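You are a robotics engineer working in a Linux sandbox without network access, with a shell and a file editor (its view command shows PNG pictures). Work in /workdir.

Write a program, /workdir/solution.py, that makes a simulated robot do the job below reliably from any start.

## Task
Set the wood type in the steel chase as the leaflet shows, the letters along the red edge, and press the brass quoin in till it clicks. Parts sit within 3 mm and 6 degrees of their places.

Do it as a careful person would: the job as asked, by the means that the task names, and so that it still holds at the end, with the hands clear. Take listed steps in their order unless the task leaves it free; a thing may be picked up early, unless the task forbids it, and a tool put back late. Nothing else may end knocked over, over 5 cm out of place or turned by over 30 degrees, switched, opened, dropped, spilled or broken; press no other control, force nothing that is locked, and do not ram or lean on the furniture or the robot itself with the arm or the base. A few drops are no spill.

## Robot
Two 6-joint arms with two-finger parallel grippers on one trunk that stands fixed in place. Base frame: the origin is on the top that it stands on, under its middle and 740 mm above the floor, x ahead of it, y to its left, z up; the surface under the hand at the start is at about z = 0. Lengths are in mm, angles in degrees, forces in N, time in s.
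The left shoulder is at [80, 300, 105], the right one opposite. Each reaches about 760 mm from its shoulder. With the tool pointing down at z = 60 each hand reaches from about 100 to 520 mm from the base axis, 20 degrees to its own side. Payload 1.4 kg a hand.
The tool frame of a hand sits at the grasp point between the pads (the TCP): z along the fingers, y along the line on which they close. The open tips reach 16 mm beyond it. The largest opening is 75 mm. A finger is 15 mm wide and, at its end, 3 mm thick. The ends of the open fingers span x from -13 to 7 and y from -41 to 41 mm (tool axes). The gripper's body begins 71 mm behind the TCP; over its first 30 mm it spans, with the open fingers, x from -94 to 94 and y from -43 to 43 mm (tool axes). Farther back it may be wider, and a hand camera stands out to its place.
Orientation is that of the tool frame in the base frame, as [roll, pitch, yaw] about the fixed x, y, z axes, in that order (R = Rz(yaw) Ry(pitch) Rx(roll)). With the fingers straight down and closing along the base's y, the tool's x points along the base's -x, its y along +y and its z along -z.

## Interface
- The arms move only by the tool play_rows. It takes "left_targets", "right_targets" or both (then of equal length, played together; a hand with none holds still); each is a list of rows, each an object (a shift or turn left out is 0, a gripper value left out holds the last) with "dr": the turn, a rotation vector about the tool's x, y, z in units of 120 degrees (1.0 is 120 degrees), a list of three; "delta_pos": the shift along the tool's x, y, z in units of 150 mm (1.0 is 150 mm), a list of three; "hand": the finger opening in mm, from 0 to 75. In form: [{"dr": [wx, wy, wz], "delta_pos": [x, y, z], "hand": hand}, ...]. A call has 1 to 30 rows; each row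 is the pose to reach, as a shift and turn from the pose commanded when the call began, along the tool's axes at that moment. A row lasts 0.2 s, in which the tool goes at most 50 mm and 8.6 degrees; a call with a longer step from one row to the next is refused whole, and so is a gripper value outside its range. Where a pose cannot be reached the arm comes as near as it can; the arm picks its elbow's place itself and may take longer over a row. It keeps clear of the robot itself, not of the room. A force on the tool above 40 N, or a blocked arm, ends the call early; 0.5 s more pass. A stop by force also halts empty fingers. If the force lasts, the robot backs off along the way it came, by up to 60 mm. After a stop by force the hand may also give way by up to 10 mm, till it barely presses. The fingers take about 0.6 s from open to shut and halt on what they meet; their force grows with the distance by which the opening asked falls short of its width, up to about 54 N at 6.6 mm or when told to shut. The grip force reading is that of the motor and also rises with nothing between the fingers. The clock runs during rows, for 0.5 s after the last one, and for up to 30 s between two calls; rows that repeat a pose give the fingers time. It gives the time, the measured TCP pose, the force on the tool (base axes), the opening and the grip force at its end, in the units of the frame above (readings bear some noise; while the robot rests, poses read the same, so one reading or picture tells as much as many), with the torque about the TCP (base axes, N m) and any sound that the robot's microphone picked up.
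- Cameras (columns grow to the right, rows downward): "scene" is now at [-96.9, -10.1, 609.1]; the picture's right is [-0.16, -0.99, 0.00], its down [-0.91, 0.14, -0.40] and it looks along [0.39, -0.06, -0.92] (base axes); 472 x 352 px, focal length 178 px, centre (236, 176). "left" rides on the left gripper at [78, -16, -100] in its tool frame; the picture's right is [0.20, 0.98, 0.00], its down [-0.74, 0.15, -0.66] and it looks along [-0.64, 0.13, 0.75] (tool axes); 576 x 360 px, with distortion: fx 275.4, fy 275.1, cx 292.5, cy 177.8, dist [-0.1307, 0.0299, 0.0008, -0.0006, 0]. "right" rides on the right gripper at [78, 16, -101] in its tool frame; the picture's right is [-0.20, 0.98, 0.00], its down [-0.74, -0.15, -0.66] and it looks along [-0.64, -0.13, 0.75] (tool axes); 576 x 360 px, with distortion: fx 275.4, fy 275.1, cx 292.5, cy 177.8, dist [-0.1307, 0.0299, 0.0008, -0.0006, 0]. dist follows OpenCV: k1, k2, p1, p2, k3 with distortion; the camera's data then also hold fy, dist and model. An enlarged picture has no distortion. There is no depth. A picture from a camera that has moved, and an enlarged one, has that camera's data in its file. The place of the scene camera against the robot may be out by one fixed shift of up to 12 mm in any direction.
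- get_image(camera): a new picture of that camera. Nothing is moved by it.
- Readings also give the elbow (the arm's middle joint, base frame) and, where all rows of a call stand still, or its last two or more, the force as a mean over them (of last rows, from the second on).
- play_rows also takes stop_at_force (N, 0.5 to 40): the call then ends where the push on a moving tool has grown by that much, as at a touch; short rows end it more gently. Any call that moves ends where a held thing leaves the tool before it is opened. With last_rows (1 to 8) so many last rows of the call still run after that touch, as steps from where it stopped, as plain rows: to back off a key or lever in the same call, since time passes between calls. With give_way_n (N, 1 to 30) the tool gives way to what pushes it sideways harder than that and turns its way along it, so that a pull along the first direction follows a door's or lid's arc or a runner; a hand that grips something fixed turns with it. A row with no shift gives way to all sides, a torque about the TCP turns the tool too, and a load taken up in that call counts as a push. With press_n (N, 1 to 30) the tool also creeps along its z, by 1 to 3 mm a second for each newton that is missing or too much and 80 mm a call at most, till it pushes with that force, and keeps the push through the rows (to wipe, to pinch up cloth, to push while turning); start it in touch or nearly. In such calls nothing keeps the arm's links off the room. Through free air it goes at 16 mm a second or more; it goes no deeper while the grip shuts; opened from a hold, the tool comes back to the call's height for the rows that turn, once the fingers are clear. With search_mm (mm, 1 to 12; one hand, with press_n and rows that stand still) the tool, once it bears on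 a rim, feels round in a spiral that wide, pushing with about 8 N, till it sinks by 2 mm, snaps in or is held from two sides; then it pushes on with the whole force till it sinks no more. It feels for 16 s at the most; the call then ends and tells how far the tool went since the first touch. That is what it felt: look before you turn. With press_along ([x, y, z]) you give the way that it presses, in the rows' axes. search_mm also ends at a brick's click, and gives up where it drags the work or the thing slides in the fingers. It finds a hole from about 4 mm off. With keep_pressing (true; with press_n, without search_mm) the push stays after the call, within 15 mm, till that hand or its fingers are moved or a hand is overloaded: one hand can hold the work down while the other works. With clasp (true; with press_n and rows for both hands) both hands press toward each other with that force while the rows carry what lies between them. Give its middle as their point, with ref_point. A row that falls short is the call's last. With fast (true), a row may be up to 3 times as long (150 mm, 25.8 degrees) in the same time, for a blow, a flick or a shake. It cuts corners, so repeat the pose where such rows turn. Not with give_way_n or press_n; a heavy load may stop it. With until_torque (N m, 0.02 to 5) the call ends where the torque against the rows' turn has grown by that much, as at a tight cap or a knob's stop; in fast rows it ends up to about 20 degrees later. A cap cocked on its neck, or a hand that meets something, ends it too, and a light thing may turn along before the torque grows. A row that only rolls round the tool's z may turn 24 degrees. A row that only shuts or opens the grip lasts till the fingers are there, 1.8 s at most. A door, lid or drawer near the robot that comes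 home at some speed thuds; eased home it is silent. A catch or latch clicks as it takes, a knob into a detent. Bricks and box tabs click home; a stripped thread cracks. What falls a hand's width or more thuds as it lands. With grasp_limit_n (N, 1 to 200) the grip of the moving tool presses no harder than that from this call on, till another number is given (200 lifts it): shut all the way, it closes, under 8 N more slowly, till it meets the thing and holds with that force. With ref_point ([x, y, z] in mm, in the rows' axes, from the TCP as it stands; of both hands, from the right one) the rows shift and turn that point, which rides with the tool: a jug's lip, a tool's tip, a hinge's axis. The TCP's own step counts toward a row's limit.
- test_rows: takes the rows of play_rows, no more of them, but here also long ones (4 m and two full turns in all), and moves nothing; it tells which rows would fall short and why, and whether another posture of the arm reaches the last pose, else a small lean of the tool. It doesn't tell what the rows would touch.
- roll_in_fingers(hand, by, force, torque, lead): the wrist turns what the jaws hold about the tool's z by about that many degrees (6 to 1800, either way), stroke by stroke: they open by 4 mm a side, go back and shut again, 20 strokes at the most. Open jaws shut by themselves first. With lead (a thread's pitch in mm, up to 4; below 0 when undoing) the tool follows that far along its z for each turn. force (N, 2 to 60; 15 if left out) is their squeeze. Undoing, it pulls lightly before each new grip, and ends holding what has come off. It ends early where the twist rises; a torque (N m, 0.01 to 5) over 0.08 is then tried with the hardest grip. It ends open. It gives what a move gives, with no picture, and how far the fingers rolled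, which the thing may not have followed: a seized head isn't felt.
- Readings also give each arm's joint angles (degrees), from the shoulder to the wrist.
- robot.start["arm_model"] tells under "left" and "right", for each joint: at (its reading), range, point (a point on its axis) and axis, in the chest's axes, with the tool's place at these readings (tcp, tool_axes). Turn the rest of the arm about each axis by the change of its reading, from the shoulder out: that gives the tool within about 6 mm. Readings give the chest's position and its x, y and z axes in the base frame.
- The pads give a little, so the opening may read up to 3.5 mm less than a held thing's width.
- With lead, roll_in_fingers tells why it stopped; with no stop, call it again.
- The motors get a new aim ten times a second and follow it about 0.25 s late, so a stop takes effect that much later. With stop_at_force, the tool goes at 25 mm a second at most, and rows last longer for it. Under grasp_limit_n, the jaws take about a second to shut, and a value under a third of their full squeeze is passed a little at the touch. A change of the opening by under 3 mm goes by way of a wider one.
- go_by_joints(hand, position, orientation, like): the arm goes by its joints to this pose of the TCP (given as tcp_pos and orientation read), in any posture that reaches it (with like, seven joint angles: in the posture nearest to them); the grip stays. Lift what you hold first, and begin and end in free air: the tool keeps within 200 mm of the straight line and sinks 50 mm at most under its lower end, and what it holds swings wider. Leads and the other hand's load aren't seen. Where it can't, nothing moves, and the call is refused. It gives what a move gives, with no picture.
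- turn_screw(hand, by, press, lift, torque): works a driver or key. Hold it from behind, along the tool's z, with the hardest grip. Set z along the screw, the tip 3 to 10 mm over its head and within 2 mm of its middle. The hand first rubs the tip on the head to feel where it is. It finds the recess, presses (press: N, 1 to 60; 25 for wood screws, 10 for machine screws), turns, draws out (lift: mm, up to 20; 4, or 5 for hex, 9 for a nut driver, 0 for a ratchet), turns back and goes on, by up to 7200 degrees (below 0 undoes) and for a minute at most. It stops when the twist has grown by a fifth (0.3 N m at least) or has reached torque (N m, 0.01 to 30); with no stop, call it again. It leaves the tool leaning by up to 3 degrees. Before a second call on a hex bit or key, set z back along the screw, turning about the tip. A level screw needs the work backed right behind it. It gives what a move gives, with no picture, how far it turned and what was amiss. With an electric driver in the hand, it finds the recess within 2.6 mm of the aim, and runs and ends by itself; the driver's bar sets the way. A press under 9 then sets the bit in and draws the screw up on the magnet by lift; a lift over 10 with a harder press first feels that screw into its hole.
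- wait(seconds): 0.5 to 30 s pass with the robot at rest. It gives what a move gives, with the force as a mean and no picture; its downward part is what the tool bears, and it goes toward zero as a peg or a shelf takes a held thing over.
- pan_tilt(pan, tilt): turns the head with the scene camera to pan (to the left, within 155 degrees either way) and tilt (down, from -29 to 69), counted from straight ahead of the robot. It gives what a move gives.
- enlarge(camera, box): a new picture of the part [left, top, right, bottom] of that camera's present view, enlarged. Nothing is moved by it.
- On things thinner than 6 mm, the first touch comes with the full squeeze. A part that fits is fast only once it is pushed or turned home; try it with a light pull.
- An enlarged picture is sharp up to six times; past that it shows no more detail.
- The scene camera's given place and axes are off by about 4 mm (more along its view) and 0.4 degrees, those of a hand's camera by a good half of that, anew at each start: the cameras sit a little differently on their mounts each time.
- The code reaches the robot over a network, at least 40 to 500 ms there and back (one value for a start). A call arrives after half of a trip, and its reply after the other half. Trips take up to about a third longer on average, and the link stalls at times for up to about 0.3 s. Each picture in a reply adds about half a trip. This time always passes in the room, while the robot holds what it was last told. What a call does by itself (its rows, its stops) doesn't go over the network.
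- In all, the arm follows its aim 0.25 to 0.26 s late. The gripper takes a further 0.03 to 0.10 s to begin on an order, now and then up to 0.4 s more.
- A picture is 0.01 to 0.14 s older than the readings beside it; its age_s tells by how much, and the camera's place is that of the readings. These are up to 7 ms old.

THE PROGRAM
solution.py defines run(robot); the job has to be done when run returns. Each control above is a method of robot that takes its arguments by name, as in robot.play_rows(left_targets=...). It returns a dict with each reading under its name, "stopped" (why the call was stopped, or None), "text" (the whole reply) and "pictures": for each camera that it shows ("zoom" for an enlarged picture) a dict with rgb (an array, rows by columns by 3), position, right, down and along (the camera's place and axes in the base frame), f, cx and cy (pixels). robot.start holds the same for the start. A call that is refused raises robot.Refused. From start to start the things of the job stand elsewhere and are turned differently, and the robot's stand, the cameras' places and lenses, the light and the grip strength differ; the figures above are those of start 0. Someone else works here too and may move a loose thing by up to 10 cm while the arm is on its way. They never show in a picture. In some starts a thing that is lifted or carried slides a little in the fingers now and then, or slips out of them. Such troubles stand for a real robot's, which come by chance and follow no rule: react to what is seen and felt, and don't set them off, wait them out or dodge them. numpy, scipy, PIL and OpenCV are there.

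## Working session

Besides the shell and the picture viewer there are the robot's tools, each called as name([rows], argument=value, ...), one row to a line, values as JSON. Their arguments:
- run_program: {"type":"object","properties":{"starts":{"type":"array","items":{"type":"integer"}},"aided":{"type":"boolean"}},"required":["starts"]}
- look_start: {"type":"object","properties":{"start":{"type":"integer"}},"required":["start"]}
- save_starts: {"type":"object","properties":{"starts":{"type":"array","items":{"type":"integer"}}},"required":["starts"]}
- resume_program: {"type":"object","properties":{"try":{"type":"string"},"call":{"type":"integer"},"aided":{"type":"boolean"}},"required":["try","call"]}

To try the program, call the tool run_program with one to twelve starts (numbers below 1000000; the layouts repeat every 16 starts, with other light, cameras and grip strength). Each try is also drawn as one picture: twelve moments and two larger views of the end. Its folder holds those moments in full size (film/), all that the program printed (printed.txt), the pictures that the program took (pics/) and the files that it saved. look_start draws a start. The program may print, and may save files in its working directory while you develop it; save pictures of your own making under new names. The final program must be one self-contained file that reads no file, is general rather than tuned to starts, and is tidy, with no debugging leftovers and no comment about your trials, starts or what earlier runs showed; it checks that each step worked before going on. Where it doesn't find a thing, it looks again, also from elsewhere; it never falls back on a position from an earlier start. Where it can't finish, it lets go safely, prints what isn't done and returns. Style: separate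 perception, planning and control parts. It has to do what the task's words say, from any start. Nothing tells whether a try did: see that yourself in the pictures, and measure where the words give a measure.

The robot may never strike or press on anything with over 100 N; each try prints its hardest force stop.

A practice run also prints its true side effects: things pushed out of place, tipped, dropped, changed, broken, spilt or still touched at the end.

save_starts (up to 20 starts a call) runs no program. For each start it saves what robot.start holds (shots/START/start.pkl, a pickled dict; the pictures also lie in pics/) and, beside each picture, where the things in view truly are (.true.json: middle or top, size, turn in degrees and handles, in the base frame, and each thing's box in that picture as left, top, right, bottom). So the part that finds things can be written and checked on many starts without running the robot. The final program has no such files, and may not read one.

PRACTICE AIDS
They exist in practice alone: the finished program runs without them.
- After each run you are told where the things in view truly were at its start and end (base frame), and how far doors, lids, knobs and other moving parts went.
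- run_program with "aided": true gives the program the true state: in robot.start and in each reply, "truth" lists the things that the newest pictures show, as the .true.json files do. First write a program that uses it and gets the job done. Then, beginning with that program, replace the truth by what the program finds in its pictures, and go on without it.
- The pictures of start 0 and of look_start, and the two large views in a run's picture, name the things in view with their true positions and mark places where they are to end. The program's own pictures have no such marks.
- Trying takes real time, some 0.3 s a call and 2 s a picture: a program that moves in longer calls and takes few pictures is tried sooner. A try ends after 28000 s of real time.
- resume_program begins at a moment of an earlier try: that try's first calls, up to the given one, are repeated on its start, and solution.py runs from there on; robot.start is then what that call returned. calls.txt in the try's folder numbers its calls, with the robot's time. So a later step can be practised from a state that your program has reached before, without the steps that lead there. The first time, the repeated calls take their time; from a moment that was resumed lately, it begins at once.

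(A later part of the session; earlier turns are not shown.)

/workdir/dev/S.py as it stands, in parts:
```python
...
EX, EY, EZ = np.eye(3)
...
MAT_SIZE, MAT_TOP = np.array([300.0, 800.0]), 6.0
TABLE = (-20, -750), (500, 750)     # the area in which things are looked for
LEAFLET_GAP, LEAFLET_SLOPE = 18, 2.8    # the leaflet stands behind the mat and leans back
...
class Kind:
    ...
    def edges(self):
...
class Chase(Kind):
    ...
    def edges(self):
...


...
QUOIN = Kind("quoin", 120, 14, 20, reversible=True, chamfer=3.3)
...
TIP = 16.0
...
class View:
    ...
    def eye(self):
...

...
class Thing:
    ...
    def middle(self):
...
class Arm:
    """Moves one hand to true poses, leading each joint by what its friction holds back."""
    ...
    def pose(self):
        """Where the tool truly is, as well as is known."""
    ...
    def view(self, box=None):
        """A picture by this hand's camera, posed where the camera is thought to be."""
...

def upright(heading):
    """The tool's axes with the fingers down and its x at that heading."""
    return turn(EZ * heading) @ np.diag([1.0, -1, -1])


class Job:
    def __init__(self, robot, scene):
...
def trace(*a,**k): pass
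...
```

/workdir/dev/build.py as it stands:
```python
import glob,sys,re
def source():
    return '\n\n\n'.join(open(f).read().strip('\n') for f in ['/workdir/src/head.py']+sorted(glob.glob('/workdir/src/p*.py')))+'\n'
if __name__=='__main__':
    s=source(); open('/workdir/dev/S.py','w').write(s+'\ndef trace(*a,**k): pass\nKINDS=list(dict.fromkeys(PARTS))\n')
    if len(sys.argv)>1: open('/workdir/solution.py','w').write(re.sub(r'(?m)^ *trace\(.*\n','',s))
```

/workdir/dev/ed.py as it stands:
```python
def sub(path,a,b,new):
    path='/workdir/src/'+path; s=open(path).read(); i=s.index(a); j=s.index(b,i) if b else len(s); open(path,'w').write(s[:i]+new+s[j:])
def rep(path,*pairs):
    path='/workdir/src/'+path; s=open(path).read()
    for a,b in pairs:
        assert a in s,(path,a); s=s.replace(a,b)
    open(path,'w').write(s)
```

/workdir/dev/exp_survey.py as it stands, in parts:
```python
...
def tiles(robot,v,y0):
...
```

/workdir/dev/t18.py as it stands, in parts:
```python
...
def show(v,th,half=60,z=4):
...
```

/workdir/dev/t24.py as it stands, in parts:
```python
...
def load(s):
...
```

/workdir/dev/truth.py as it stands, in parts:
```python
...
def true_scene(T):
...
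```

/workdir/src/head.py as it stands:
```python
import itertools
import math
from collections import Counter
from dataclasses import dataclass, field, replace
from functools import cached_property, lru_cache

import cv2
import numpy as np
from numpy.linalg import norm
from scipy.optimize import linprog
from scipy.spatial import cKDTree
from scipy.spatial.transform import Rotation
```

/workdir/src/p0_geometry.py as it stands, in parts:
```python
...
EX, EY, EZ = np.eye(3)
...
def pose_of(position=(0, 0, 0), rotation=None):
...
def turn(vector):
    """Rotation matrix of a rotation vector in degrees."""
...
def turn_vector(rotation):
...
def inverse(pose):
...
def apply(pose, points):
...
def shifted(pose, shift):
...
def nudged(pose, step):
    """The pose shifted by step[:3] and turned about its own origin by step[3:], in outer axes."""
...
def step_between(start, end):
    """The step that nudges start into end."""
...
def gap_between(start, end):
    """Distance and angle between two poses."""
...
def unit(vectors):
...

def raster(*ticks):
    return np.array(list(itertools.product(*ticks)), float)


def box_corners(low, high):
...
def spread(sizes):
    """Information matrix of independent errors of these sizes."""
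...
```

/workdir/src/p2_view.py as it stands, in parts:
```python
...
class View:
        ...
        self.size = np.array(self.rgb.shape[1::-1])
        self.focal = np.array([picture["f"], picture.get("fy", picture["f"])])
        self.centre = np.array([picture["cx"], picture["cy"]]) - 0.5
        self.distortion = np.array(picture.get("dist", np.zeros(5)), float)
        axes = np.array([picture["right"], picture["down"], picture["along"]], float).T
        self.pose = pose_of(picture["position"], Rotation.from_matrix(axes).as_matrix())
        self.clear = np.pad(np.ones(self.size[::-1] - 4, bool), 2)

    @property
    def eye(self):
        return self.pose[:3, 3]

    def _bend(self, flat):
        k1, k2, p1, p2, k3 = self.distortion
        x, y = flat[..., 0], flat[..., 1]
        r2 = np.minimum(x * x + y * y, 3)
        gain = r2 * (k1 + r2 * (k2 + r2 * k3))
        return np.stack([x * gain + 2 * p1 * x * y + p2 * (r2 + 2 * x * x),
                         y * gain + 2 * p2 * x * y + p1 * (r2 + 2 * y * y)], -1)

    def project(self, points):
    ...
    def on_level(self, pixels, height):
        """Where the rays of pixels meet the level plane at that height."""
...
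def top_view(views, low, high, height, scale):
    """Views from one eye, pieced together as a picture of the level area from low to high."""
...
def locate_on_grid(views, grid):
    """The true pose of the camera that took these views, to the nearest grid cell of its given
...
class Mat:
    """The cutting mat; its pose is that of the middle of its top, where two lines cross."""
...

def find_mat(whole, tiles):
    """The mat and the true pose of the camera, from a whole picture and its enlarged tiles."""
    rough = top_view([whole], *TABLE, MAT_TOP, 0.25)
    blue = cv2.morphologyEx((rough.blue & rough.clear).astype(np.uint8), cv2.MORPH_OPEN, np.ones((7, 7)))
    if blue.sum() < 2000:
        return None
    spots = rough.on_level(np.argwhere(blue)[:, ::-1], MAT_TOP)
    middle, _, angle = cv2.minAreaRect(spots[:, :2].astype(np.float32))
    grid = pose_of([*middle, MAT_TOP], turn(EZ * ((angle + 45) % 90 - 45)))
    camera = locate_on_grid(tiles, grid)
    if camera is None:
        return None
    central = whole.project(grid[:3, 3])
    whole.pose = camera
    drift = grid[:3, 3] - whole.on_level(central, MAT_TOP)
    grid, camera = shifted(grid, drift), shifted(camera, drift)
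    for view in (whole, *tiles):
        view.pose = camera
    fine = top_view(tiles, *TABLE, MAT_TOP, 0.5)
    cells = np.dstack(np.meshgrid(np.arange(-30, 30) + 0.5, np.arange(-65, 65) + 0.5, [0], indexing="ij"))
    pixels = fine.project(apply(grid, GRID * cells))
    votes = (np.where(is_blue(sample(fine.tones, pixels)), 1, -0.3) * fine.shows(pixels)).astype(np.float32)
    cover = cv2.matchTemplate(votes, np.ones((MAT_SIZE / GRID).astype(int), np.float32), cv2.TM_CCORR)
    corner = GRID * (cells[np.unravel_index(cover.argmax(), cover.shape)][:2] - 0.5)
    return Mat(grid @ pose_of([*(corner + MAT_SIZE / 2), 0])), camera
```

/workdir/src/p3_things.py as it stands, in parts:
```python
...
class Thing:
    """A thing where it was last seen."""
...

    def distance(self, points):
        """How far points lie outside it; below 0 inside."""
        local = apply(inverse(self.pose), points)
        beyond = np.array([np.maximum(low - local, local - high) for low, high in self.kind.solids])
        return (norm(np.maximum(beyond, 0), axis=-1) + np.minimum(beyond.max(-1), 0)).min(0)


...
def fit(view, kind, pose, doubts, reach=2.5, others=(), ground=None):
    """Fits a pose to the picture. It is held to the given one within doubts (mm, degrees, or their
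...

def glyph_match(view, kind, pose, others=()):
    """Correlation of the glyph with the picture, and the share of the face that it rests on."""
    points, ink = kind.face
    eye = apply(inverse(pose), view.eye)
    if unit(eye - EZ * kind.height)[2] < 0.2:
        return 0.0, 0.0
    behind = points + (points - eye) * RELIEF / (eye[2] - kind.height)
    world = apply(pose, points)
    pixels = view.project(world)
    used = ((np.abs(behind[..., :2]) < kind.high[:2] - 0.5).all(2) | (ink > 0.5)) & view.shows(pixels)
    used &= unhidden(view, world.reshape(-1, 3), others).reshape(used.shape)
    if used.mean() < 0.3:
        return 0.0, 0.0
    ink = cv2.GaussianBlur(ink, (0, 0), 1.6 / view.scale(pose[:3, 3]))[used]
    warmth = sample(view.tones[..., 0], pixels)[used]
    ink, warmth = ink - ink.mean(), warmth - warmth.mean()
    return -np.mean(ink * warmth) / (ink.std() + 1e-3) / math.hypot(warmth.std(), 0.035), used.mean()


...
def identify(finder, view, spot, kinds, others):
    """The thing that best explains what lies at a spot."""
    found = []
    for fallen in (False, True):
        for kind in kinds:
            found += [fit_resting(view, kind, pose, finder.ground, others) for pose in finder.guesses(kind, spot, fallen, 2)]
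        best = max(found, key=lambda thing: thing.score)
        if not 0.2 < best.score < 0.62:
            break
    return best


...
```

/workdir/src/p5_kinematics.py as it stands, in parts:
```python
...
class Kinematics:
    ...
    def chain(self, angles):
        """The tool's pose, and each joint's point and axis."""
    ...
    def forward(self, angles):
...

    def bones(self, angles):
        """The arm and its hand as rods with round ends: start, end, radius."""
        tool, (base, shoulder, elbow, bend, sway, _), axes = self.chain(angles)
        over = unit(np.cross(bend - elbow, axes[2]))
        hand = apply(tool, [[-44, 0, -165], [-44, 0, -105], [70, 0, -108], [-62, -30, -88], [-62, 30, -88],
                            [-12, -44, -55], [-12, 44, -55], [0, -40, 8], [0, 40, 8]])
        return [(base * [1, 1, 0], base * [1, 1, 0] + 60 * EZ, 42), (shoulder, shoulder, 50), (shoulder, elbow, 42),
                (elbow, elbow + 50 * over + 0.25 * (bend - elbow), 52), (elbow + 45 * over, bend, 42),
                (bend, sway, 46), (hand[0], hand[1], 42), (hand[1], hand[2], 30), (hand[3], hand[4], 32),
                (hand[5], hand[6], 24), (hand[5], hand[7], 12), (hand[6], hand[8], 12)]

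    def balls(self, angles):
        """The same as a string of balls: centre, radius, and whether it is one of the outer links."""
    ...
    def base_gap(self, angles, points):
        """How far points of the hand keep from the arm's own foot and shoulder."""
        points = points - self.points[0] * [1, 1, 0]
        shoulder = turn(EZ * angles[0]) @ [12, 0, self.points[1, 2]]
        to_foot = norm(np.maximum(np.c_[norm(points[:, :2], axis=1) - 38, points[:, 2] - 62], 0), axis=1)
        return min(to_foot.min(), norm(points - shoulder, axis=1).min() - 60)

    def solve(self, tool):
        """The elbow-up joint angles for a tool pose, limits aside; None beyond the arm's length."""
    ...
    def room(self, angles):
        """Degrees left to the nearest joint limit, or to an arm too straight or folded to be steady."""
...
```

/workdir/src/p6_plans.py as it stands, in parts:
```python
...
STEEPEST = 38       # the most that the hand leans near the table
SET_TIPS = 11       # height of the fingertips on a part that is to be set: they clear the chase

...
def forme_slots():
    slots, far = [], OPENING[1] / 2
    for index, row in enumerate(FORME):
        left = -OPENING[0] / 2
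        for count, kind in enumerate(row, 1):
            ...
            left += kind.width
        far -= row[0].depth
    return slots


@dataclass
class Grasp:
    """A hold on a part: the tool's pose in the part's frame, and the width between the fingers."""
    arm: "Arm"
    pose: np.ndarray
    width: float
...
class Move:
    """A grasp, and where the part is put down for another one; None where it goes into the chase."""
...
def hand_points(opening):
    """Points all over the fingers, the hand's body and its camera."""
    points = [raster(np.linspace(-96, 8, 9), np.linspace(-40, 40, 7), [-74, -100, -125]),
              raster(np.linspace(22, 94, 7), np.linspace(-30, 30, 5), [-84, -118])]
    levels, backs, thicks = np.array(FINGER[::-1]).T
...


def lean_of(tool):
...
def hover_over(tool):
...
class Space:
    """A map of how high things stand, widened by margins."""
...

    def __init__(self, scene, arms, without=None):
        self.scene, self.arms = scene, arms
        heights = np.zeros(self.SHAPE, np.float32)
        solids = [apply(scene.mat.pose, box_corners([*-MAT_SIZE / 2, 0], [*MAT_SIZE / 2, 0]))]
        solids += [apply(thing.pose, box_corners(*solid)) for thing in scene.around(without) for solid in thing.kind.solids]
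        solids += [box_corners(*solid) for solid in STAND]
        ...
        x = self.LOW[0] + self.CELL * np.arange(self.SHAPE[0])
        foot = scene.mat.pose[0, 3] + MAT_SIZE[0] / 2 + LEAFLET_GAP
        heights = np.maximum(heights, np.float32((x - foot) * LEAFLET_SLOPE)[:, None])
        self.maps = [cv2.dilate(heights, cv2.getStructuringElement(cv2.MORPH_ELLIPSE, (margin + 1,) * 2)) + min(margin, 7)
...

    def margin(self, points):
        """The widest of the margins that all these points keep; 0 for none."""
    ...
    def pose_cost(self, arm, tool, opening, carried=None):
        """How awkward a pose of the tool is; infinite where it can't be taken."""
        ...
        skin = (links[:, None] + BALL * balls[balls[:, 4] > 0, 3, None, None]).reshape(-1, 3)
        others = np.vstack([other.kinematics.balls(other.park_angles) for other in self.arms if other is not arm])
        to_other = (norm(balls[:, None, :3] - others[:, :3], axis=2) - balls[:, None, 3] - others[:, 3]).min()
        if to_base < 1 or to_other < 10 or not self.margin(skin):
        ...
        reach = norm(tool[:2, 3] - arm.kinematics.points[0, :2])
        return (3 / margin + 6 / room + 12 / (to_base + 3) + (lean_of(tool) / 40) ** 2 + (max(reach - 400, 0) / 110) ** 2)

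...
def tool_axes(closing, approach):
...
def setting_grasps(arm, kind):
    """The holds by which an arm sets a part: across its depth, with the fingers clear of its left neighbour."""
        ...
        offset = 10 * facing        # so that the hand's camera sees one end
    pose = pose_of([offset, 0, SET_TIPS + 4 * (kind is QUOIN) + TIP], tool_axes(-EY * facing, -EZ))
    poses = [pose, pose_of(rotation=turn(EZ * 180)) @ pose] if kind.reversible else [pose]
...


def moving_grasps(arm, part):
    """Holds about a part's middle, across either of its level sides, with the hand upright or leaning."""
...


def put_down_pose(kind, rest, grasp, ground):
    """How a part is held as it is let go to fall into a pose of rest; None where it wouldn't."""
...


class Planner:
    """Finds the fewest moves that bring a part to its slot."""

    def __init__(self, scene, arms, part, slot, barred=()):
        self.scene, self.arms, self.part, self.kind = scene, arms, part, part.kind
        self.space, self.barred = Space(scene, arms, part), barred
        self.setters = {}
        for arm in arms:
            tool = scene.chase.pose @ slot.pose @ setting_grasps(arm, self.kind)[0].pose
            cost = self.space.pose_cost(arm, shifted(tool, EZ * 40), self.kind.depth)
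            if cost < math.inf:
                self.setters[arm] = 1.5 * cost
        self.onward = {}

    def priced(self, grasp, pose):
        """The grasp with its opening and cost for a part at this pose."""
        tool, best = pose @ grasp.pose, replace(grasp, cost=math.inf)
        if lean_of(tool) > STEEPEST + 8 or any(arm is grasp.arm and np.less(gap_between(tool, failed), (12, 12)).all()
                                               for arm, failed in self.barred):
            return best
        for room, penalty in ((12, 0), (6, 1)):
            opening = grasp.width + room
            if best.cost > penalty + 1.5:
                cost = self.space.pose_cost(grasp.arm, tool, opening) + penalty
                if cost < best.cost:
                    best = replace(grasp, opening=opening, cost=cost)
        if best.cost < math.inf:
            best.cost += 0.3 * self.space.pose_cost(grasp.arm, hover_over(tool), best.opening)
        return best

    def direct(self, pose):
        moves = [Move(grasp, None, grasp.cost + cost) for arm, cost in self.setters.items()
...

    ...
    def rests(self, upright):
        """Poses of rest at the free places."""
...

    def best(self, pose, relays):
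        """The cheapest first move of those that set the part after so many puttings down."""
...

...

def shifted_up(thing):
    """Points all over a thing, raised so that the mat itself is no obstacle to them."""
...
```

```bash
cd /workdir; python3 - <<'E'
import sys; sys.path.insert(0,'dev')
from ed import *
rep('p6_plans.py',('''    points = [raster(np.linspace(-96, 8, 9), np.linspace(-40, 40, 7), [-74, -100, -125]),
              raster(np.linspace(22, 94, 7), np.linspace(-30, 30, 5), [-84, -118])]''','''    points = [raster(np.linspace(-98, -4, 9), np.linspace(-35, 35, 7), [-76, -100, -125]),
              raster(np.linspace(10, 88, 7), np.linspace(-22, 22, 3), [-92, -112])]'''))
rep('p5_kinematics.py',('.min() - 60)','.min() - 64)'),('- 38, points','- 40, points'))
E
python3 dev/build.py; cat > dev/t30.py <<'E'
from t24 import *
L=pickle.load(open('/workdir/runs/015_start3/log.pkl','rb'))
bad=np.array(['short' in l[3] for l in L])
sc,A=load(3); k=A[1].kinematics
g=np.array([k.base_gap(l[1],apply(l[0],hand_points(40))) for l in L])
print(' '.join(f'{lo}:{bad[m].sum()}/{m.sum()}' for lo in range(-20,30,4) for m in [(g>=lo)&(g<lo+4)]))
for s,xy in ((0,(151,-305)),(6,(157,-297)),(13,(31,152))):
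    sc,A=load(s); p=min(sc.loose,key=lambda t:norm(t.middle[:2]-xy)); sp=Space(sc,A,p); print(s,p.kind.name,p.middle,turn_vector(p.pose[:3,:3]))
    kind=p.kind; sizes=kind.high-kind.low
    for arm in A:
      for axis,sign,lean,off in itertools.product(range(2),(1,-1),(0,-12,12,-25,25,-38,38,-50,50),(0,) if kind.is_block else (-35,0,35)):
        if sizes[axis]>60: continue
        closing=sign*np.eye(3)[axis]; approach=turn(closing*lean)@-EZ
        tips=EZ*kind.body/2-approach*(1+abs(lean)/15)+off*EX
        tool=p.pose@pose_of(tips-TIP*approach,tool_axes(closing,approach)); q=arm.solve(tool)
        if arm.kinematics.room(q)<0: continue
        hand=hand_points(round(sizes[axis]+8))
        b=arm.kinematics.balls(q); o=[a for a in A if a is not arm][0]; ob=o.kinematics.balls(o.park_angles)
        print('  ',arm.side,axis,sign,lean,off,'q',q.round(),'room',round(arm.kinematics.room(q)),'lean',round(lean_of(tool)),'margin',sp.margin(apply(tool,hand)),'base',round(arm.kinematics.base_gap(q,apply(arm.kinematics.forward(q),hand))),'other',round((norm(b[:,None,:3]-ob[:,:3],axis=2)-b[:,None,3]-ob[:,3]).min()))
print(k.limits)
E
python3 dev/t30.py
```

```text
-20:21/24 -16:24/29 -12:18/22 -8:24/32 -4:22/34 0:13/24 4:8/24 8:4/24 12:0/16 16:1/19 20:0/9 24:0/16 28:0/12
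0 O [ 151. -305.   10.] [  0.   0. 167.]
   left 0 -1 -38 0 q [ 78.  58.  46.  39.  75. -20.] room 24 lean 38 margin 2 base 418 other -19
   left 0 -1 -50 0 q [ 77.  46.  74.  11.  70. -18.] room 52 lean 50 margin 0 base 416 other -3
   right 0 1 0 0 q [ 21. -37. 152.  65.  90. -56.] room 18 lean 0 margin 2 base -18 other 438
   right 0 1 -12 0 q [ -0. -44. 153.  68.  78. -77.] room 17 lean 12 margin 2 base -21 other 481
   right 0 1 12 0 q [ 34. -25. 150.  64.  98. -42.] room 20 lean 12 margin 2 base -15 other 394
   right 0 1 -25 0 q [ -27.  -40.  152.   74.   66. -106.] room 12 lean 25 margin 2 base -21 other 443
   right 0 1 25 0 q [ 43. -10. 146.  65. 104. -31.] room 23 lean 25 margin 2 base -6 other 358
   right 0 1 38 0 q [ 48.   6. 142.  67. 107. -23.] room 21 lean 38 margin 0 base 5 other 318
   right 0 1 50 0 q [ 51.  21. 137.  70. 110. -17.] room 18 lean 50 margin 0 base 16 other 287
   right 0 -1 0 0 q [-31. -42. 153.  68.  90.  72.] room 17 lean 0 margin 2 base -20 other 433
   right 0 -1 -12 0 q [ -6. -43. 152.  72. 102.  97.] room 16 lean 12 margin 2 base -22 other 429
   right 0 -1 12 0 q [-49. -32. 153.  67.  80.  53.] room 17 lean 12 margin 2 base -19 other 410
   right 0 -1 25 0 q [-62. -17. 151.  65.  74.  38.] room 19 lean 25 margin 2 base -17 other 447
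   right 0 -1 38 0 q [-69.   0. 148.  65.  70.  28.] room 22 lean 38 margin 2 base -10 other 510
   right 0 -1 50 0 q [-73.  16. 144.  67.  67.  20.] room 21 lean 50 margin 0 base 0 other 510
   right 1 1 38 0 q [152. -25. 167.  76.  99. -12.] room 3 lean 38 margin 12 base -55 other 470
   right 1 1 50 0 q [156.   1. 166.  64.  98.  -7.] room 4 lean 50 margin 0 base -53 other 462
   right 1 -1 0 0 q [ -6. -29. 149.  60.  90.   7.] room 21 lean 0 margin 2 base -48 other 491
   right 1 -1 -12 0 q [ -4. -46. 154.  60.  92.   9.] room 16 lean 12 margin 6 base -55 other 490
   right 1 -1 12 0 q [ -8. -13. 143.  63.  89.   5.] room 25 lean 12 margin 2 base -29 other 491
   right 1 -1 -25 0 q [  4. -67. 158.  64.  97.  15.] room 12 lean 25 margin 6 base -50 other 488
   right 1 -1 25 0 q [ -9.   3. 136.  68.  88.   4.] room 20 lean 25 margin 2 base -1 other 496
   right 1 -1 -38 0 q [ 44. -80. 160.  77. 122.  51.] room 8 lean 38 margin 6 base -56 other 472
   right 1 -1 38 0 q [ -9.  17. 129.  73.  88.   3.] room 15 lean 38 margin 0 base 28 other 499
   right 1 -1 50 0 q [-10.  30. 123.  79.  87.   2.] room 9 lean 50 margin 0 base 46 other 503
6 pumpkin [ 157.4 -297.    14.5] [  16.5   -5.  -145.2]
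   left 0 -1 -38 0 q [ 88.  55.  55.  32. 120.  18.] room 33 lean 46 margin 12 base 416 other -50
   left 0 -1 -50 0 q [ 90.  46.  79.   4. 124.  12.] room 54 lean 58 margin 0 base 415 other -47
   right 0 1 0 0 q [ 51. -61. 158.  74. 100. -74.] room 12 lean 13 margin 12 base -44 other 437
   right 0 1 -12 0 q [   7.  -59.  156.   76.   81. -117.] room 1 lean 12 margin 12 base -44 other 467
   right 0 1 12 0 q [ 78. -46. 160.  72. 111. -43.] room 10 lean 22 margin 12 base -44 other 399
   right 0 1 25 0 q [ 90. -23. 159.  68. 116. -26.] room 11 lean 34 margin 12 base -42 other 369
   right 0 1 38 0 q [ 95.  -0. 156.  64. 118. -15.] room 14 lean 46 margin 0 base -28 other 338
   right 0 1 50 0 q [ 96.  19. 152.  63. 120.  -8.] room 18 lean 58 margin 0 base -27 other 303
   right 0 -1 0 0 q [-23. -49. 154.  63.  85.  34.] room 16 lean 13 margin 12 base -28 other 453
   right 0 -1 -12 0 q [ -1. -63. 157.  66. 100.  54.] room 13 lean 22 margin 12 base -39 other 439
   right 0 -1 12 0 q [-32. -33. 151.  62.  78.  23.] room 19 lean 12 margin 12 base -26 other 439
   right 0 -1 -25 0 q [ 45. -59. 157.  78. 124. 102.] room 10 lean 34 margin 12 base -46 other 421
   right 0 -1 25 0 q [-37. -15. 145.  64.  74.  15.] room 24 lean 21 margin 12 base -18 other 468
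   right 0 -1 38 0 q [-39.   2. 140.  67.  72.   9.] room 21 lean 32 margin 12 base -4 other 510
   right 0 -1 50 0 q [-39.  16. 134.  72.  71.   5.] room 16 lean 44 margin 2 base 14 other 510
   right 1 1 0 0 q [-47. -69. 159.  81.  80. 100.] room 7 lean 13 margin 12 base -54 other 370
   right 1 1 12 0 q [-99. -54. 163.  83.  68.  44.] room 5 lean 24 margin 12 base -56 other 316
   right 1 1 25 0 q [-117.  -29.  165.   74.   67.   22.] room 5 lean 36 margin 12 base -50 other 405
   right 1 1 38 0 q [-122.   -2.  163.   65.   67.   12.] room 7 lean 49 margin 0 base -51 other 507
   right 1 1 50 0 q [-123.   21.  159.   59.   66.    6.] room 11 lean 61 margin 0 base -50 other 510
   right 1 -1 0 0 q [ 17. -47. 153.  61.  94. -18.] room 17 lean 13 margin 12 base -49 other 450
   right 1 -1 -12 0 q [  5. -64. 157.  63.  85. -29.] room 13 lean 24 margin 12 base -49 other 466
   right 1 -1 12 0 q [ 21. -30. 148.  61.  97. -12.] room 22 lean 7 margin 12 base -42 other 425
   right 1 -1 -25 0 q [-37. -74. 159.  74.  58. -67.] room 11 lean 36 margin 12 base -54 other 403
   right 1 -1 25 0 q [ 23. -13. 142.  64.  99.  -8.] room 24 lean 16 margin 12 base -25 other 403
   right 1 -1 38 0 q [ 24.   3. 135.  69. 101.  -5.] room 19 lean 28 margin 12 base 1 other 387
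   right 1 -1 50 0 q [ 24.  17. 129.  74. 101.  -2.] room 14 lean 40 margin 6 base 26 other 372
13 strip [ 31. 152.   9.] [ 0.  0. 94.]
   left 1 1 38 35 q [-140.  -33.  169.   74.  116.  -39.] room 1 lean 38 margin 2 base -55 other 427
   left 1 1 50 35 q [-127.   -4.  169.   61.  115.  -23.] room 1 lean 50 margin 0 base -52 other 442
   left 1 -1 0 -35 q [ 96.  -5. 132.  52.  90.  10.] room 36 lean 0 margin 0 base 43 other 248
   left 1 -1 0 0 q [ 98. -13. 139.  54.  90.  12.] room 31 lean 0 margin 12 base 9 other 283
   left 1 -1 0 35 q [100. -22. 145.  57.  90.  14.] room 25 lean 0 margin 2 base -24 other 318
   left 1 -1 -12 -35 q [ 98. -18. 142.  44.  93.  12.] room 28 lean 12 margin 0 base 19 other 288
   left 1 -1 -12 0 q [101. -28. 147.  49.  93.  14.] room 23 lean 12 margin 12 base -14 other 323
   left 1 -1 -12 35 q [105. -38. 151.  55.  94.  18.] room 19 lean 12 margin 2 base -42 other 359
   left 1 -1 12 -35 q [ 95.   8. 123.  62.  88.   8.] room 26 lean 12 margin 0 base 69 other 212
   left 1 -1 12 0 q [ 96.   0. 131.  61.  88.  10.] room 27 lean 12 margin 0 base 36 other 247
   left 1 -1 12 35 q [ 98.  -7. 138.  61.  88.  11.] room 27 lean 12 margin 6 base 4 other 281
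   left 1 -1 -25 -35 q [101. -34. 152.  37.  97.  14.] room 18 lean 25 margin 12 base 0 other 326
   left 1 -1 -25 0 q [106. -45. 155.  45.  98.  18.] room 15 lean 25 margin 12 base -31 other 361
   left 1 -1 -25 35 q [115. -56. 157.  55. 102.  26.] room 13 lean 25 margin 2 base -47 other 396
   left 1 -1 25 -35 q [ 94.  21. 113.  72.  87.   7.] room 16 lean 25 margin 0 base 102 other 174
   left 1 -1 25 0 q [ 95.  14. 122.  69.  86.   8.] room 19 lean 25 margin 0 base 68 other 209
   left 1 -1 25 35 q [ 96.   7. 130.  68.  86.   9.] room 20 lean 25 margin 0 base 36 other 244
   left 1 -1 -38 -35 q [107. -51. 161.  33. 103.  17.] room 9 lean 38 margin 12 base 0 other 354
   left 1 -1 -38 0 q [117. -63. 162.  46. 109.  25.] room 8 lean 38 margin 12 base -19 other 389
   left 1 -1 -38 35 q [138. -70. 161.  62. 119.  45.] room 9 lean 38 margin 2 base -43 other 424
   left 1 -1 38 -35 q [ 93.  34. 103.  82.  86.   5.] room 6 lean 38 margin 0 base 135 other 137
   left 1 -1 38 0 q [ 94.  27. 113.  78.  85.   6.] room 10 lean 38 margin 0 base 101 other 172
   left 1 -1 38 35 q [ 95.  21. 123.  75.  85.   7.] room 13 lean 38 margin 0 base 68 other 207
   left 1 -1 -50 -35 q [117. -70. 169.  33. 113.  21.] room 1 lean 50 margin 6 base 0 other 371
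   left 1 -1 -50 0 q [138. -78. 167.  53. 127.  39.] room 3 lean 50 margin 6 base -17 other 407
   left 1 -1 50 0 q [ 93.  39. 106.  86.  85.   5.] room 2 lean 50 margin 0 base 104 other 135
   left 1 -1 50 35 q [ 94.  34. 116.  81.  84.   5.] room 7 lean 50 margin 0 base 70 other 170
   right 1 1 0 -35 q [94. 46. 62. 71. 90. -0.] room 17 lean 0 margin 0 base 254 other 19
   right 1 1 0 0 q [94. 59. 39. 82. 90. -0.] room 6 lean 0 margin 12 base 289 other -11
   right 1 1 -12 -35 q [94. 32. 84. 51. 90. -0.] room 37 lean 12 margin 0 base 230 other 57
   right 1 1 -12 0 q [94. 41. 71. 56. 90. -0.] room 32 lean 12 margin 0 base 265 other 24
   right 1 1 -12 35 q [94. 51. 53. 64. 90. -0.] room 24 lean 12 margin 6 base 300 other -6
   right 1 1 -25 -35 q [ 94.  21. 104.  30.  90.  -0.] room 58 lean 25 margin 0 base 210 other 89
   right 1 1 -25 0 q [94. 28. 94. 33. 90. -0.] room 55 lean 25 margin 0 base 245 other 56
   right 1 1 -25 35 q [94. 35. 82. 37. 90. -0.] room 51 lean 25 margin 12 base 280 other 23
   right 1 1 -38 -35 q [ 94.  11. 121.   8.  90.  -0.] room 49 lean 38 margin 0 base 199 other 117
   right 1 1 -38 0 q [ 94.  18. 113.  10.  90.  -0.] room 57 lean 38 margin 0 base 234 other 83
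   right 1 1 -38 35 q [ 94.  25. 103.  13.  90.  -0.] room 67 lean 38 margin 0 base 268 other 49
   right 1 1 -50 -35 q [ 94.   6. 136. -14.  90.  -0.] room 34 lean 50 margin 0 base 200 other 132
   right 1 1 -50 0 q [ 94.  13. 128. -12.  90.  -0.] room 42 lean 50 margin 0 base 234 other 97
   right 1 1 -50 35 q [ 94.  20. 119. -10.  90.  -0.] room 51 lean 50 margin 0 base 268 other 62
[[-148.  173.]
 [ -88.  118.]
 [   2.  175.]
 [ -88.   88.]
 [   2.  178.]
 [-118.  118.]]
```

```bash
cd /workdir; cat dev/exp_survey.py; cat dev/t28.py; grep -E "part|held|check|down|pushed|grasp" runs/013_start3/trace.txt | cut -c1-130 | head -60; grep -E "press" runs/014_start3/trace.txt
```

```text
import sys,os,time,pickle
sys.path.insert(0,'/workdir/dev')
from xl import down
from S import *
def tiles(robot,v,y0):
    pts=v.project(box_corners([0,y0-470,0],[500,y0+470,30])); lo=np.maximum(pts.min(0),0); hi=np.minimum(pts.max(0),v.size)
    size=np.round(v.size/min(6,1150/v.focal[0])); n=np.ceil((hi-lo-2)/(size-2)).astype(int); out=[]
    for x in np.linspace(lo[0],hi[0]-size[0],n[0]):
        for y in np.linspace(lo[1],hi[1]-size[1],n[1]):
            out.append(View(robot.enlarge(camera='scene',box=[int(x),int(y),int(x+size[0]),int(y+size[1])])['pictures']['zoom']))
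    return out
def run(robot):
    st=robot.start; T=st['truth']; T=T['things'] if isinstance(T,dict) else T
    A={h:Arm(robot,h) for h in ('left','right')}
    for a in A.values(): a.sync()
    y0=[t for t in T if 'board' in t['name']][0]['centre'][1]; log=[]
    for k,head in enumerate((0,1)):
        for h,a in A.items():
            s=1 if h=='left' else -1
            if head and s*y0<-30: continue
            H=-s*50*head
            a.travel(pose_of([60+190*np.cos(np.radians(H)),s*300+190*np.sin(np.radians(H)),170],down(180+H)))
        r=robot.get_image(camera='scene'); v=View(r['pictures']['scene'])
        log.append(dict(full=v,tiles=tiles(robot,v,y0),q={h:a.angles for h,a in A.items()},truth=r['truth'],hand={h:a.view() for h,a in A.items()}))
    pickle.dump((log,{k:v for k,v in st.items() if k!='pictures'}),open('log.pkl','wb'))
    print(len(log[0]['tiles']),log[0]['q']['left'].round())
from t17 import *
import S as M, truth
if len(sys.argv)>1: M.trace=lambda *a,**k: print('      ',*a)
for key in [k for k in D if k[1]==0 and (len(sys.argv)<2 or str(k[0]) in sys.argv[1:])]:
    top,mat,T,B=D[key]; t0=time.time(); G=mat.pose@inverse(B); sc=Scene(mat); sc.chase=ch=find_chase(top)
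    found=find_parts(top,top,sc)
    print(key,len(found),f'{time.time()-t0:.1f}s chase',(apply(inverse(mat.pose),ch.pose[:3,3])).round(2),round(ch.score,2)); report(found,T,G,top)
[16] part Y 0.92 [ 0.3  0.2  0.  -0.  -0.   0.3] #1
[23] grasp [-0.2 -0.   0.2 -0.  -0.   0. ] 
[27] held Y 0.9 [-0.3  0.1 -1.   0.6 -1.   0.6] 27.2 #2
[40] part Y 0.89 [-0.2  0.2 -0.   0.  -0.  -0. ] #4
[46] grasp [ 0.   0.1 -0.4  0.1 -0.1 -0.1] 
[50] held Y 0.87 [-1.8  0.1  1.6  0.3 -0.5  0.1] 27.0 #5
[54] held Y 0.85 [ 0.1  0.1  0.  -0.   0.2  0.1] 27.0 #7
[65] down [-1.7 -0.1  0.7 -0.   0.1  0.1] [1.  1.4 4.4]  
[70] check Y 0.91 [ 0.9 -0.3  3.   0.6  1.6  0.1] #9
[74] part K 0.9 [ 0.3 -0.1  0.  -0.  -0.   0. ] #10
[77] grasp [-0.2 -0.2 -0.1  0.1  0.1  0.2] 
[81] held K 0.82 [ 1.2 -0.1 -2.9 -0.9 -2.5 -0.6] 20.3 #11
[94] part K 0.9 [ 0.1 -0.3 -0.  -0.   0.   0.5] #13
[101] grasp [ 0.   0.1 -0.2  0.  -0.1  0.2] 
[105] held K 0.9 [ 1.1 -0.1 -2.1 -0.8 -1.5 -0.1] 27.1 #14
[109] held K 0.9 [ 0.1  0.   0.  -0.1  0.2 -0.1] 27.1 #16
[120] down [-0.2 -0.2  4.3 -0.2 -0.1 -0.2] [ 1. -1.  7.]  
[125] check K 0.92 [ 1.3 -1.1  3.1 -0.  -0.3 -1. ] #18
[129] part O 0.0 [ 0.2 -0.8  0.   0.  -0.  -1.9] #19
[133] grasp [-0.2  0.4 -0.2  0.1 -0.1 -0.1] 
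[137] held O 0.0 [-0.4 -0.1  3.3  0.5  2.7 -0.4] 0.1 #20
[141] held O 0.32 [-1.   0.4 -4.   0.4 -3.3  0.3] 0.1 #22
[151] down [-1.8  2.3  1.9 -0.   0.1 -0.1] [-0.1  1.   2.1]  
[156] check O 0.1 [-2.6 -0.3 -0.7 -1.2 -3.5 -0.2] #24
[160] part O 0.92 [ 0.3  0.1  0.   0.  -0.   0.1] #25
[168] grasp [ 1.3 -0.9  1.3 -0.3 -0.3 -0.1] 
[172] held O 0.9 [ 0.3  0.  -0.9 -0.6 -1.7 -0.4] 26.8 #26
[176] held O 0.9 [ 0.1 -0.  -0.3  0.  -0.1 -0.1] 26.8 #28
[185] down [-2.1  0.7  3.9 -0.4  0.1  0.4] [ 0.3 -1.4  5.3]  
[190] check O 0.93 [-1.1 -0.6  3.4  0.2 -0.6 -0.3] #30
[194] part P 0.91 [-0.   0.8  0.1  0.7  0.2 -1.5] #31
[198] grasp [ 0.1 -0.1  0.2  0.2  0.1 -0.1] 
[202] held P 0.88 [ 0.3  0.3  0.7 -0.8 -0.4 -0.4] 27.0 #32
[207] held P 0.88 [ 1.  -0.2 -1.8 -0.1  0.   0.1] 27.0 #34
[219] down [-0.1  0.3  3.4  0.1 -0.2 -0.4] [-1.9  0.4  5. ]  
[224] check P 0.91 [ 1.4 -0.7  3.4  0.1 -1.5 -0.8] #36
[228] part S 0.92 [ 0.3  0.2  0.  -0.  -0.  -0.3] #37
[237] grasp [-1.4 -0.7 -0.2 -0.1  0.2  0. ] 
[241] held S 0.9 [-0.9 -0.2  0.2  0.3 -1.2  0.5] 26.9 #38
[245] held S 0.88 [ 0.6  0.1 -0.9  0.4  0.1  0.2] 26.9 #40
[253] down [-2.1  0.1  2.5  0.1  0.1  0.2] [-0.2  1.4  5.2]  
[258] check S 0.92 [-0.7 -0.3  3.1  0.4  1.5  0.8] #42
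[262] part strip 0.71 [0.5 0.2 0.  0.  0.  0. ] #43
[273] grasp [-0.1 -0.3 -0.1  0.1  0.1 -0.2] 
[277] held strip 0.83 [-0.4  0.2 -1.1 -1.9 -2.   0.4] 6.9 #44
[281] held strip 0.71 [ 0.6 -0.2 -2.1 -0.2 -0.1  0. ] 6.9 #46
[288] down [ 1.4 -5.7  5.8  0.5 -0.9  0.2] [ 1.5 -0.3  4.6]  
[293] check strip 0.45 [ 0.1 -8.2  7.4 -7.  -0.4  1.3] #48
[303] pushed [-0.4 -0.8 -1.1  0.1  0.1  0.1] [-1.5  1.3 -0.5] 
[306] check strip 0.7 [-0.7  0.1  2.5  0.5 -1.9 -0.3] #50
[310] part bat 0.92 [ 0.3  0.2  0.   0.  -0.   0.4] #51
[319] grasp [ 0.3  0.1 -0.2  0.1 -0.1 -0.1] 
[323] held bat 0.91 [-1.7  0.1  0.7  0.2 -0.6  0.2] 28.8 #52
[327] held bat 0.87 [ 0.9  0.1 -0.8 -0.   1.  -0.3] 28.8 #54
[340] down [-1.  -6.1  2.4  0.   0.  -0.6] [0.8 1.3 4.2]  
[345] check bat 0.42 [-0.6 -6.6  1.2  0.4  1.1 -0.3] #56
[357] pushed [-0.6  2.  -0.7  0.  -0.2  0.1] [ 0.  -2.1 -0.6] 
[360] check bat 0.9 [ 0.2 -0.8  2.7  0.7  0.1 -0.1] #58
[364] part word 0.78 [ 0.3  0.2  0.1  0.  -0.   0.3] #59
[372] grasp [-0.1 -0.5 -0.   0.2 -0.1  0. ] 
[109] press 29 [-0.5  1.1 28.1  0.3 -0.1  0.3] [ 0.7 -0.6  1.2] [] False 
[110] press 26 [-4.9 -0.9 25.6  0.3  0.4 -0.5] [-0.2  0.   0.2] [] False 
[111] press 22 [-1.2 -2.  23.9  0.  -0.2 -0.2] [ 0.2 -1.5  0.7] [] False 
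[112] press 18 [-2.2 -2.8 23.6 -0.2  0.1 -0.3] [-0.8 -2.1  6.2] [] False 
[113] press 14 [-1.5 -1.9 23.3 -0.3 -0.4 -0.2] [-0.6 -1.8  8.3] [] False 
[114] press 10 [-2.9 -2.4 23.1 -0.8 -0.1 -0.3] [-0.3 -0.3  9.2] [] False 
[115] press 5 [-1.5 -1.9 22.8 -0.6 -0.5 -0.2] [-0.9 -1.8 10.7] [] False 
[116] press 0 [-2.7 -2.5 22.4 -0.8 -0.1 -0.3] [-0.6 -1.8 14.4] [] False 
[117] press -6 [-1.7 -1.4 22.2 -1.4 -1.  -0.3] [-1.1 -2.  16.8] [] False 
[118] press -12 [-2.9 -2.1 21.7 -1.6 -0.6 -0.4] [-1.5  0.  19.1] [] False 
[119] press -20 [-1.7 -1.4 21.3 -1.6 -1.2 -0.3] [-2.1 -0.5 22.5] [] False 
```

```bash
cd /workdir; python3 - <<'E'
import sys; sys.path.insert(0,'dev')
from ed import *
# ---------------- perception
sub('p2_view.py','def find_mat(whole, tiles):','    camera = locate_on_grid(tiles, grid)','''def sight_mat(whole):
    """Roughly the pose of the mat in a whole picture of the table; None where it doesn't show."""
    rough = top_view([whole], *TABLE, MAT_TOP, 0.25)
    blue = cv2.morphologyEx((rough.blue & rough.clear).astype(np.uint8), cv2.MORPH_OPEN, np.ones((7, 7)))
    if blue.sum() < 2000:
        return None
    spots = rough.on_level(np.argwhere(blue)[:, ::-1], MAT_TOP)
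    middle, _, angle = cv2.minAreaRect(spots[:, :2].astype(np.float32))
    return pose_of([*middle, MAT_TOP], turn(EZ * ((angle + 45) % 90 - 45)))


def find_mat(whole, tiles, grid):
    """The mat that was sighted at the pose grid, from a whole picture and its enlarged tiles.
    These views get their true pose."""
''')
rep('p2_view.py',('    return Mat(grid @ pose_of([*(corner + MAT_SIZE / 2), 0])), camera','    return Mat(grid @ pose_of([*(corner + MAT_SIZE / 2), 0]))'))
rep('p3_things.py',('''def glyph_match(view''','''def fit_held(view, kind, tool, expected):
    """Fits a part in the fingers. A picture says little of depth, so the part is taken to be as
    expected unless it has plainly slid or swung."""
    axes = np.kron(np.eye(2), tool[:3, :3])
    doubts = axes @ spread([4, 0.5, 4, 1, 8, 1]) @ axes.T
    seen = fit(view, kind, expected, doubts, 2)
    if not seen.is_sure:
        pinch = tool @ pose_of(EZ * (TIP - 4))
        starts = [shifted(nudged(pinch, np.r_[0, 0, 0, swing * tool[:3, 1]]) @ inverse(pinch) @ expected, -sink * EZ)
                  for swing in (0, -10, 10, -22, 22, -38, 38) for sink in (0, 4, 8)]
        seen = max([seen] + [fit(view, kind, start, doubts, 2) for start in starts], key=lambda thing: thing.score)
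    slide = seen.middle - apply(expected, kind.middle)
    across = slide @ unit(np.cross(seen.middle - view.eye, tool[:3, 1]))
    swing = step_between(expected, seen.pose)[3:] @ tool[:3, 1]
    trace('fit_held', round(seen.score, 2), (slide @ tool[:3, :3]).round(1), 'across', round(across, 1), 'swing', round(swing, 1))
    return seen if seen.score > 0.4 and (abs(across) > 1.5 or abs(swing) > 3.5) else Thing(kind, expected, seen.score)


def glyph_match(view'''),
('''    def distance(self, points):''','''    @property
    def is_sure(self):
        return self.score > (0.72 if self.kind.is_block else 0.6)

    def distance(self, points):'''),
('''        best = max(found, key=lambda thing: thing.score)
''','''        best = max(found, key=lambda thing: thing.score - 0.1 * (thing.tilt > 135) - 0.03 * (thing.tilt > 45))
'''))
# ---------------- kinematics
rep('p5_kinematics.py',('''    def bones(self, angles):''','''    def jacobian(self, angles):
        """The tool's step for a degree of each joint."""
        tool, points, axes = self.chain(angles)
        return np.vstack([np.radians(np.cross(axes, tool[:3, 3] - points)).T, axes.T])

    def folded(self, heading):
        """Joint angles with the hand drawn in to the base, and the base turned to this heading."""
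        position = self.points[0] * [1, 1, 0] + turn(EZ * heading) @ [190, 0, 135]
        return self.solve(pose_of(position, upright(180 + heading)))

    def bones(self, angles):'''))
rep('p0_geometry.py',('''def raster(*ticks):''','''def upright(heading):
    """The tool's axes with the fingers down and its x at that heading."""
    return turn(EZ * heading) @ np.diag([1.0, -1, -1])


def raster(*ticks):'''))
# ---------------- planner
rep('p6_plans.py',('SET_TIPS = 11 ','SET_TIPS = 12 '),('SET_TIPS + 4 * (kind is QUOIN)','SET_TIPS + 3 * (kind is QUOIN)'),
('''    def __init__(self, scene, arms, without=None):
        self.scene, self.arms = scene, arms
''','''    def __init__(self, scene, postures, without=None):
        """postures are the joint angles at which each arm stands while the other one moves."""
        self.idle = {arm: other.kinematics.balls(angles) for arm in postures
                     for other, angles in postures.items() if other is not arm}
'''),
('''        solids = [apply(scene.mat.pose, box_corners([*-MAT_SIZE / 2, 0], [*MAT_SIZE / 2, 0]))]
        solids += [apply(thing''','''        solids = [scene.mat.corners]
        solids += [apply(thing'''),
('''        foot = scene.mat.pose[0, 3] + MAT_SIZE[0] / 2 + LEAFLET_GAP
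        heights = np.maximum(heights, np.float32((x - foot) * LEAFLET_SLOPE)[:, None])''','''        heights = np.maximum(heights, np.float32((x - scene.leaflet_foot) * LEAFLET_SLOPE)[:, None])'''),
('''        others = np.vstack([other.kinematics.balls(other.park_angles) for other in self.arms if other is not arm])
''','''        others = self.idle[arm]
'''),('12 / (to_base + 3)','20 / (to_base + 3)'),
('''    return slots


@dataclass
class Grasp''','''    return slots


SLOTS = forme_slots()


@dataclass
class Grasp'''))
sub('p6_plans.py','def moving_grasps','def put_down_pose','''def moving_grasps(arm, part, thorough):
    """Holds across either of a part's level sides, with the hand upright or leaning. They are at its
    middle; the thorough ones also higher up, and toward the ends of a long part."""
    kind = part.kind
    upward = np.abs(part.pose[2, :3]).argmax()
    down = -np.eye(3)[upward] * np.sign(part.pose[2, upward])
    sizes = kind.high - kind.low
    leans = (0, -20, 20, -STEEPEST, STEEPEST) + (-50, 50) * thorough
    rises = (0, 0.2 * sizes[upward])[:1 + thorough]
    offsets = (0,) if kind.is_block else (10, 35, -35)[:1 + 2 * thorough]
    for axis, sign, lean, rise, offset in itertools.product(range(3), (1, -1), leans, rises, offsets):
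        if axis != upward and sizes[axis] < 60:
            closing = sign * np.eye(3)[axis]
            approach = turn(closing * lean) @ down
            tips = EZ * (kind.height if axis == 2 else kind.body) / 2 - approach * (1 + abs(lean) / 15)
            tips = tips - rise * down + offset * np.cross(closing, down)
            yield Grasp(arm, pose_of(tips - TIP * approach, tool_axes(closing, approach)), sizes[axis],
                        cost=1.5 * (rise > 0) + 1.5 * (abs(offset) > 10))


def can_set(arm, kind, grasp):
    """Whether a hold, as it has turned out, is near enough to one for setting."""
    steps = [step_between(planned.pose, grasp) for planned in setting_grasps(arm, kind)]
    return any(abs(x) < (4 if kind.is_block else 15) and -3.5 < z < 5 and norm(swing) < 12 for x, _, z, *swing in steps)


''')
sub('p6_plans.py','class Planner:','    def direct(self','''class Planner:
    """Finds the fewest moves that bring a part to its slot or, with no slot, out of the way."""

    def __init__(self, scene, postures, part, slot, barred=()):
        self.scene, self.arms, self.part, self.kind, self.slot = scene, list(postures), part, part.kind, slot
        self.space, self.barred = Space(scene, postures, part), barred
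        self.setters = {}
        for arm in self.arms if slot else ():
            tool = scene.chase.pose @ slot.pose @ setting_grasps(arm, self.kind)[0].pose
            cost = self.space.pose_cost(arm, shifted(tool, EZ * 40), self.kind.depth)
            if cost < math.inf:
                self.setters[arm] = 1.5 * cost
        self.onward = {}

    def priced(self, grasp, pose):
        """The grasp with its opening, and the cost added that it has for a part at this pose."""
        tool, best = pose @ grasp.pose, replace(grasp, cost=math.inf)
        if lean_of(tool) > STEEPEST + 8 or any(arm is grasp.arm and np.less(gap_between(tool, failed), (8, 8)).all()
                                               for arm, failed in self.barred):
            return best
        for room, penalty in ((12, 0), (6, 1)):
            opening = grasp.width + room
            if best.cost > penalty + 1.5:
                cost = self.space.pose_cost(grasp.arm, tool, opening) + penalty
                if cost < best.cost:
                    best = replace(grasp, opening=opening, cost=cost)
        if best.cost < math.inf:
            best.cost += grasp.cost + 0.3 * self.space.pose_cost(grasp.arm, hover_over(tool), best.opening)
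        return best

''')
sub('p6_plans.py','    def best(self, pose, relays):','def shifted_up','''    def relay(self, grasps, relays, patience):
        """The cheapest putting down from one of these grasps, as the first of so many.
        patience is the number of rests that are still tried once one will do."""
        best, tried = Move(None, None, math.inf), 0
        for index, rest in enumerate(self.rests(relays == 1) if grasps else ()):
            tried += best.cost < math.inf
            if tried > patience:
                break
            fitting = [grasp for grasp in grasps if lean_of(rest @ grasp.pose) < STEEPEST + 18]
            if not fitting or self.space.margin(apply(rest, self.kind.edges.points) + 8 * EZ) < 6:
                continue
            for grasp in fitting:
                if grasp.cost + self.onward.get((index, relays), 0) + 0.5 > best.cost:
                    break
                down = self.priced(grasp, put_down_pose(self.kind, rest, grasp.pose, self.scene.ground))
                if down.cost < best.cost:
                    if (index, relays) not in self.onward:
                        self.onward[index, relays] = self.best(rest, relays - 1).cost if self.slot else 0
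                    cost = down.cost + self.onward[index, relays]
                    if cost < best.cost:
                        best = Move(replace(grasp, opening=min(grasp.opening, down.opening)), rest, cost)
        return best

    def best(self, pose, relays):
        """The cheapest first move of those that set the part after so many puttings down."""
        if not relays:
            return self.direct(pose)
        first = pose is self.part.pose
        grasps = [self.priced(grasp, pose) for arm in self.arms
                  for grasp in moving_grasps(arm, Thing(self.kind, pose), first)]
        grasps = sorted((grasp for grasp in grasps if grasp.cost < math.inf), key=lambda grasp: grasp.cost)
        return self.relay(grasps[:30], relays, 60 if first and relays == 1 else 0)

    def next_move(self):
        """The move to make next; None where there is none."""
        best = Move(None, None, math.inf)
        for relays in range(4 if self.setters else 0 if self.slot else 3):
            if best.cost > 5 * relays + 2 and (relays < 2 or best.cost == math.inf):
                move = self.best(self.part.pose, relays)
                move.cost += 3 * relays
                best = min(best, move, key=lambda move: move.cost)
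        return best if best.cost < math.inf else None

    def next_rest(self, grasp):
        """Where to put down the part that is held so; None where there is no place."""
        moves = (self.relay([grasp], relays, 60 if relays == 1 else 0) for relays in (1, 2, 3))
        return next((move for move in moves if move.cost < math.inf), None)


def blockers(scene, part):
    """The loose parts that may be in the way of a hand at this one, nearest first."""
    others = sorted((other for other in scene.loose if other is not part), key=lambda other: other.distance(part.middle))
    return [other for other in others[:3] if other.distance(part.middle) < 130]


def viewpoints(space, arms, spot):
    """Arms and tool poses from which a hand's camera looks down on a spot, the handiest first."""
    found = []
    for arm, heading, lean in itertools.product(arms, range(0, 360, 45), (-20, 0, 20)):
        rotation = upright(heading) @ turn(EY * lean)
        tool = pose_of(spot - rotation @ (arm.mount[:3, 3] + [-85, 0, 225]), rotation)
        found.append((space.pose_cost(arm, tool, 75), arm, tool))
    return [(arm, tool) for cost, arm, tool in sorted(found, key=lambda each: each[0]) if cost < math.inf]


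''')
sub('p6_plans.py','def shifted_up',None,'')
E
cat > dev/t24.py <<'E'
import pickle,json,glob,time,sys
from truth import *
np.set_printoptions(suppress=True,linewidth=160,precision=1)
class R: pass
def load(s):
    r=R(); r.start=pickle.load(open(f'/workdir/shots/{s}/start.pkl','rb')); T={}
    for f in glob.glob(f'/workdir/shots/{s}/pics/*.true.json'):
        t=json.load(open(f)); t=t['things'] if isinstance(t,dict) else t
        for x in t: T[tuple(x['centre'])]=x
    sc=true_scene(list(T.values())); A=[Arm(r,h) for h in ('left','right')]; y0=sc.mat.pose[1,3]
    P=[{a:a.kinematics.folded(sg*w if sg*y0>50 or w>40 else 0) for a,sg in zip(A,(1,-1))} for w in (30,75)]
    return sc,A,P
E
cat > dev/t23.py <<'E'
from t24 import *
for s in map(int,sys.argv[1:]):
    sc,A,PP=load(s); out=[]; t0=time.time()
    for slot in SLOTS:
        P=[p for p in sc.loose if p.kind is slot.kind]
        if not P: out.append(slot.kind.name+':-'); continue
        p=P[0]; txt=slot.kind.name+':'
        for _ in range(4):
            m=Planner(sc,PP[0],p,slot).next_move()
            if not m: txt+='wide'; m=Planner(sc,PP[1],p,slot).next_move()
            if not m: txt+=f'FAIL{p.middle}'; break
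            txt+=f"{m.grasp.arm.side[0].upper()}{lean_of(p.pose@m.grasp.pose):.0f}({m.cost:.0f})"
            if m.rest is None: break
            p.pose=m.rest
        sc.loose.remove(p); out.append(txt)
    print(s,sc.mat.pose[1,3],f'{time.time()-t0:.0f}s',' '.join(out),flush=True)
E
python3 dev/build.py; (python3 dev/t23.py 0 2 6 > /tmp/a.txt 2>&1 &  python3 dev/t23.py 9 13 15 > /tmp/b.txt 2>&1; wait); cat /tmp/a.txt /tmp/b.txt
```

```text
0 -105.0 9s Y:R0(6)R0(2) K:L0(6)R0(2) O:R38(13)R0(2) O:R0(6)R0(2) P:L30(10)R0(2) S:R0(3) strip:L20(7)R0(2) bat:R0(2) word:L0(6)R0(2) pumpkin:R0(6)R0(2) strip:R0(2) quoin:R0(2)
2 -5.0 5s Y:R0(7)R0(3) K:L0(2) O:L17(2) O:L0(3) P:L0(7)L0(2) S:R0(2) strip:L0(2) bat:L0(7)L0(2) word:R20(7)R0(2) pumpkin:R20(7)R0(2) strip:R16(9)R0(2) quoin:L0(2)
6 -105.0 5s Y:- K:L0(6)R0(2) O:R0(7)R0(2) O:- P:R0(6)R0(2) S:R0(2) strip:R0(3) bat:R0(6)R0(2) word:L9(6)R0(2) pumpkin:R40(10)R0(2) strip:R0(2) quoin:L20(9)R0(3)
9 -55.0 2s Y:- K:L0(2) O:R0(6) O:L0(7)R0(2) P:L0(7)R0(2) S:R38(20)L38(10)R0(2) strip:L0(2) bat:R0(2) word:L10(3) pumpkin:R0(2) strip:R0(2) quoin:L4(3)
13 -5.0 7s Y:L0(6)L0(2) K:L0(6)L0(2) O:R0(2) O:L0(2) P:L0(7)L0(2) S:R0(6)R0(2) strip:L20(11)L0(2) bat:L0(7)L0(2) word:L20(7)L0(2) pumpkin:R0(2) strip:R0(2) quoin:L0(2)
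15 -5.0 2s Y:R0(3) K:L19(4) O:L0(2) O:L0(2) P:L0(3) S:R20(7)R0(2) strip:L0(2) bat:R0(2) word:L20(9)L0(2) pumpkin:R0(3) strip:R0(2) quoin:L0(2)
```

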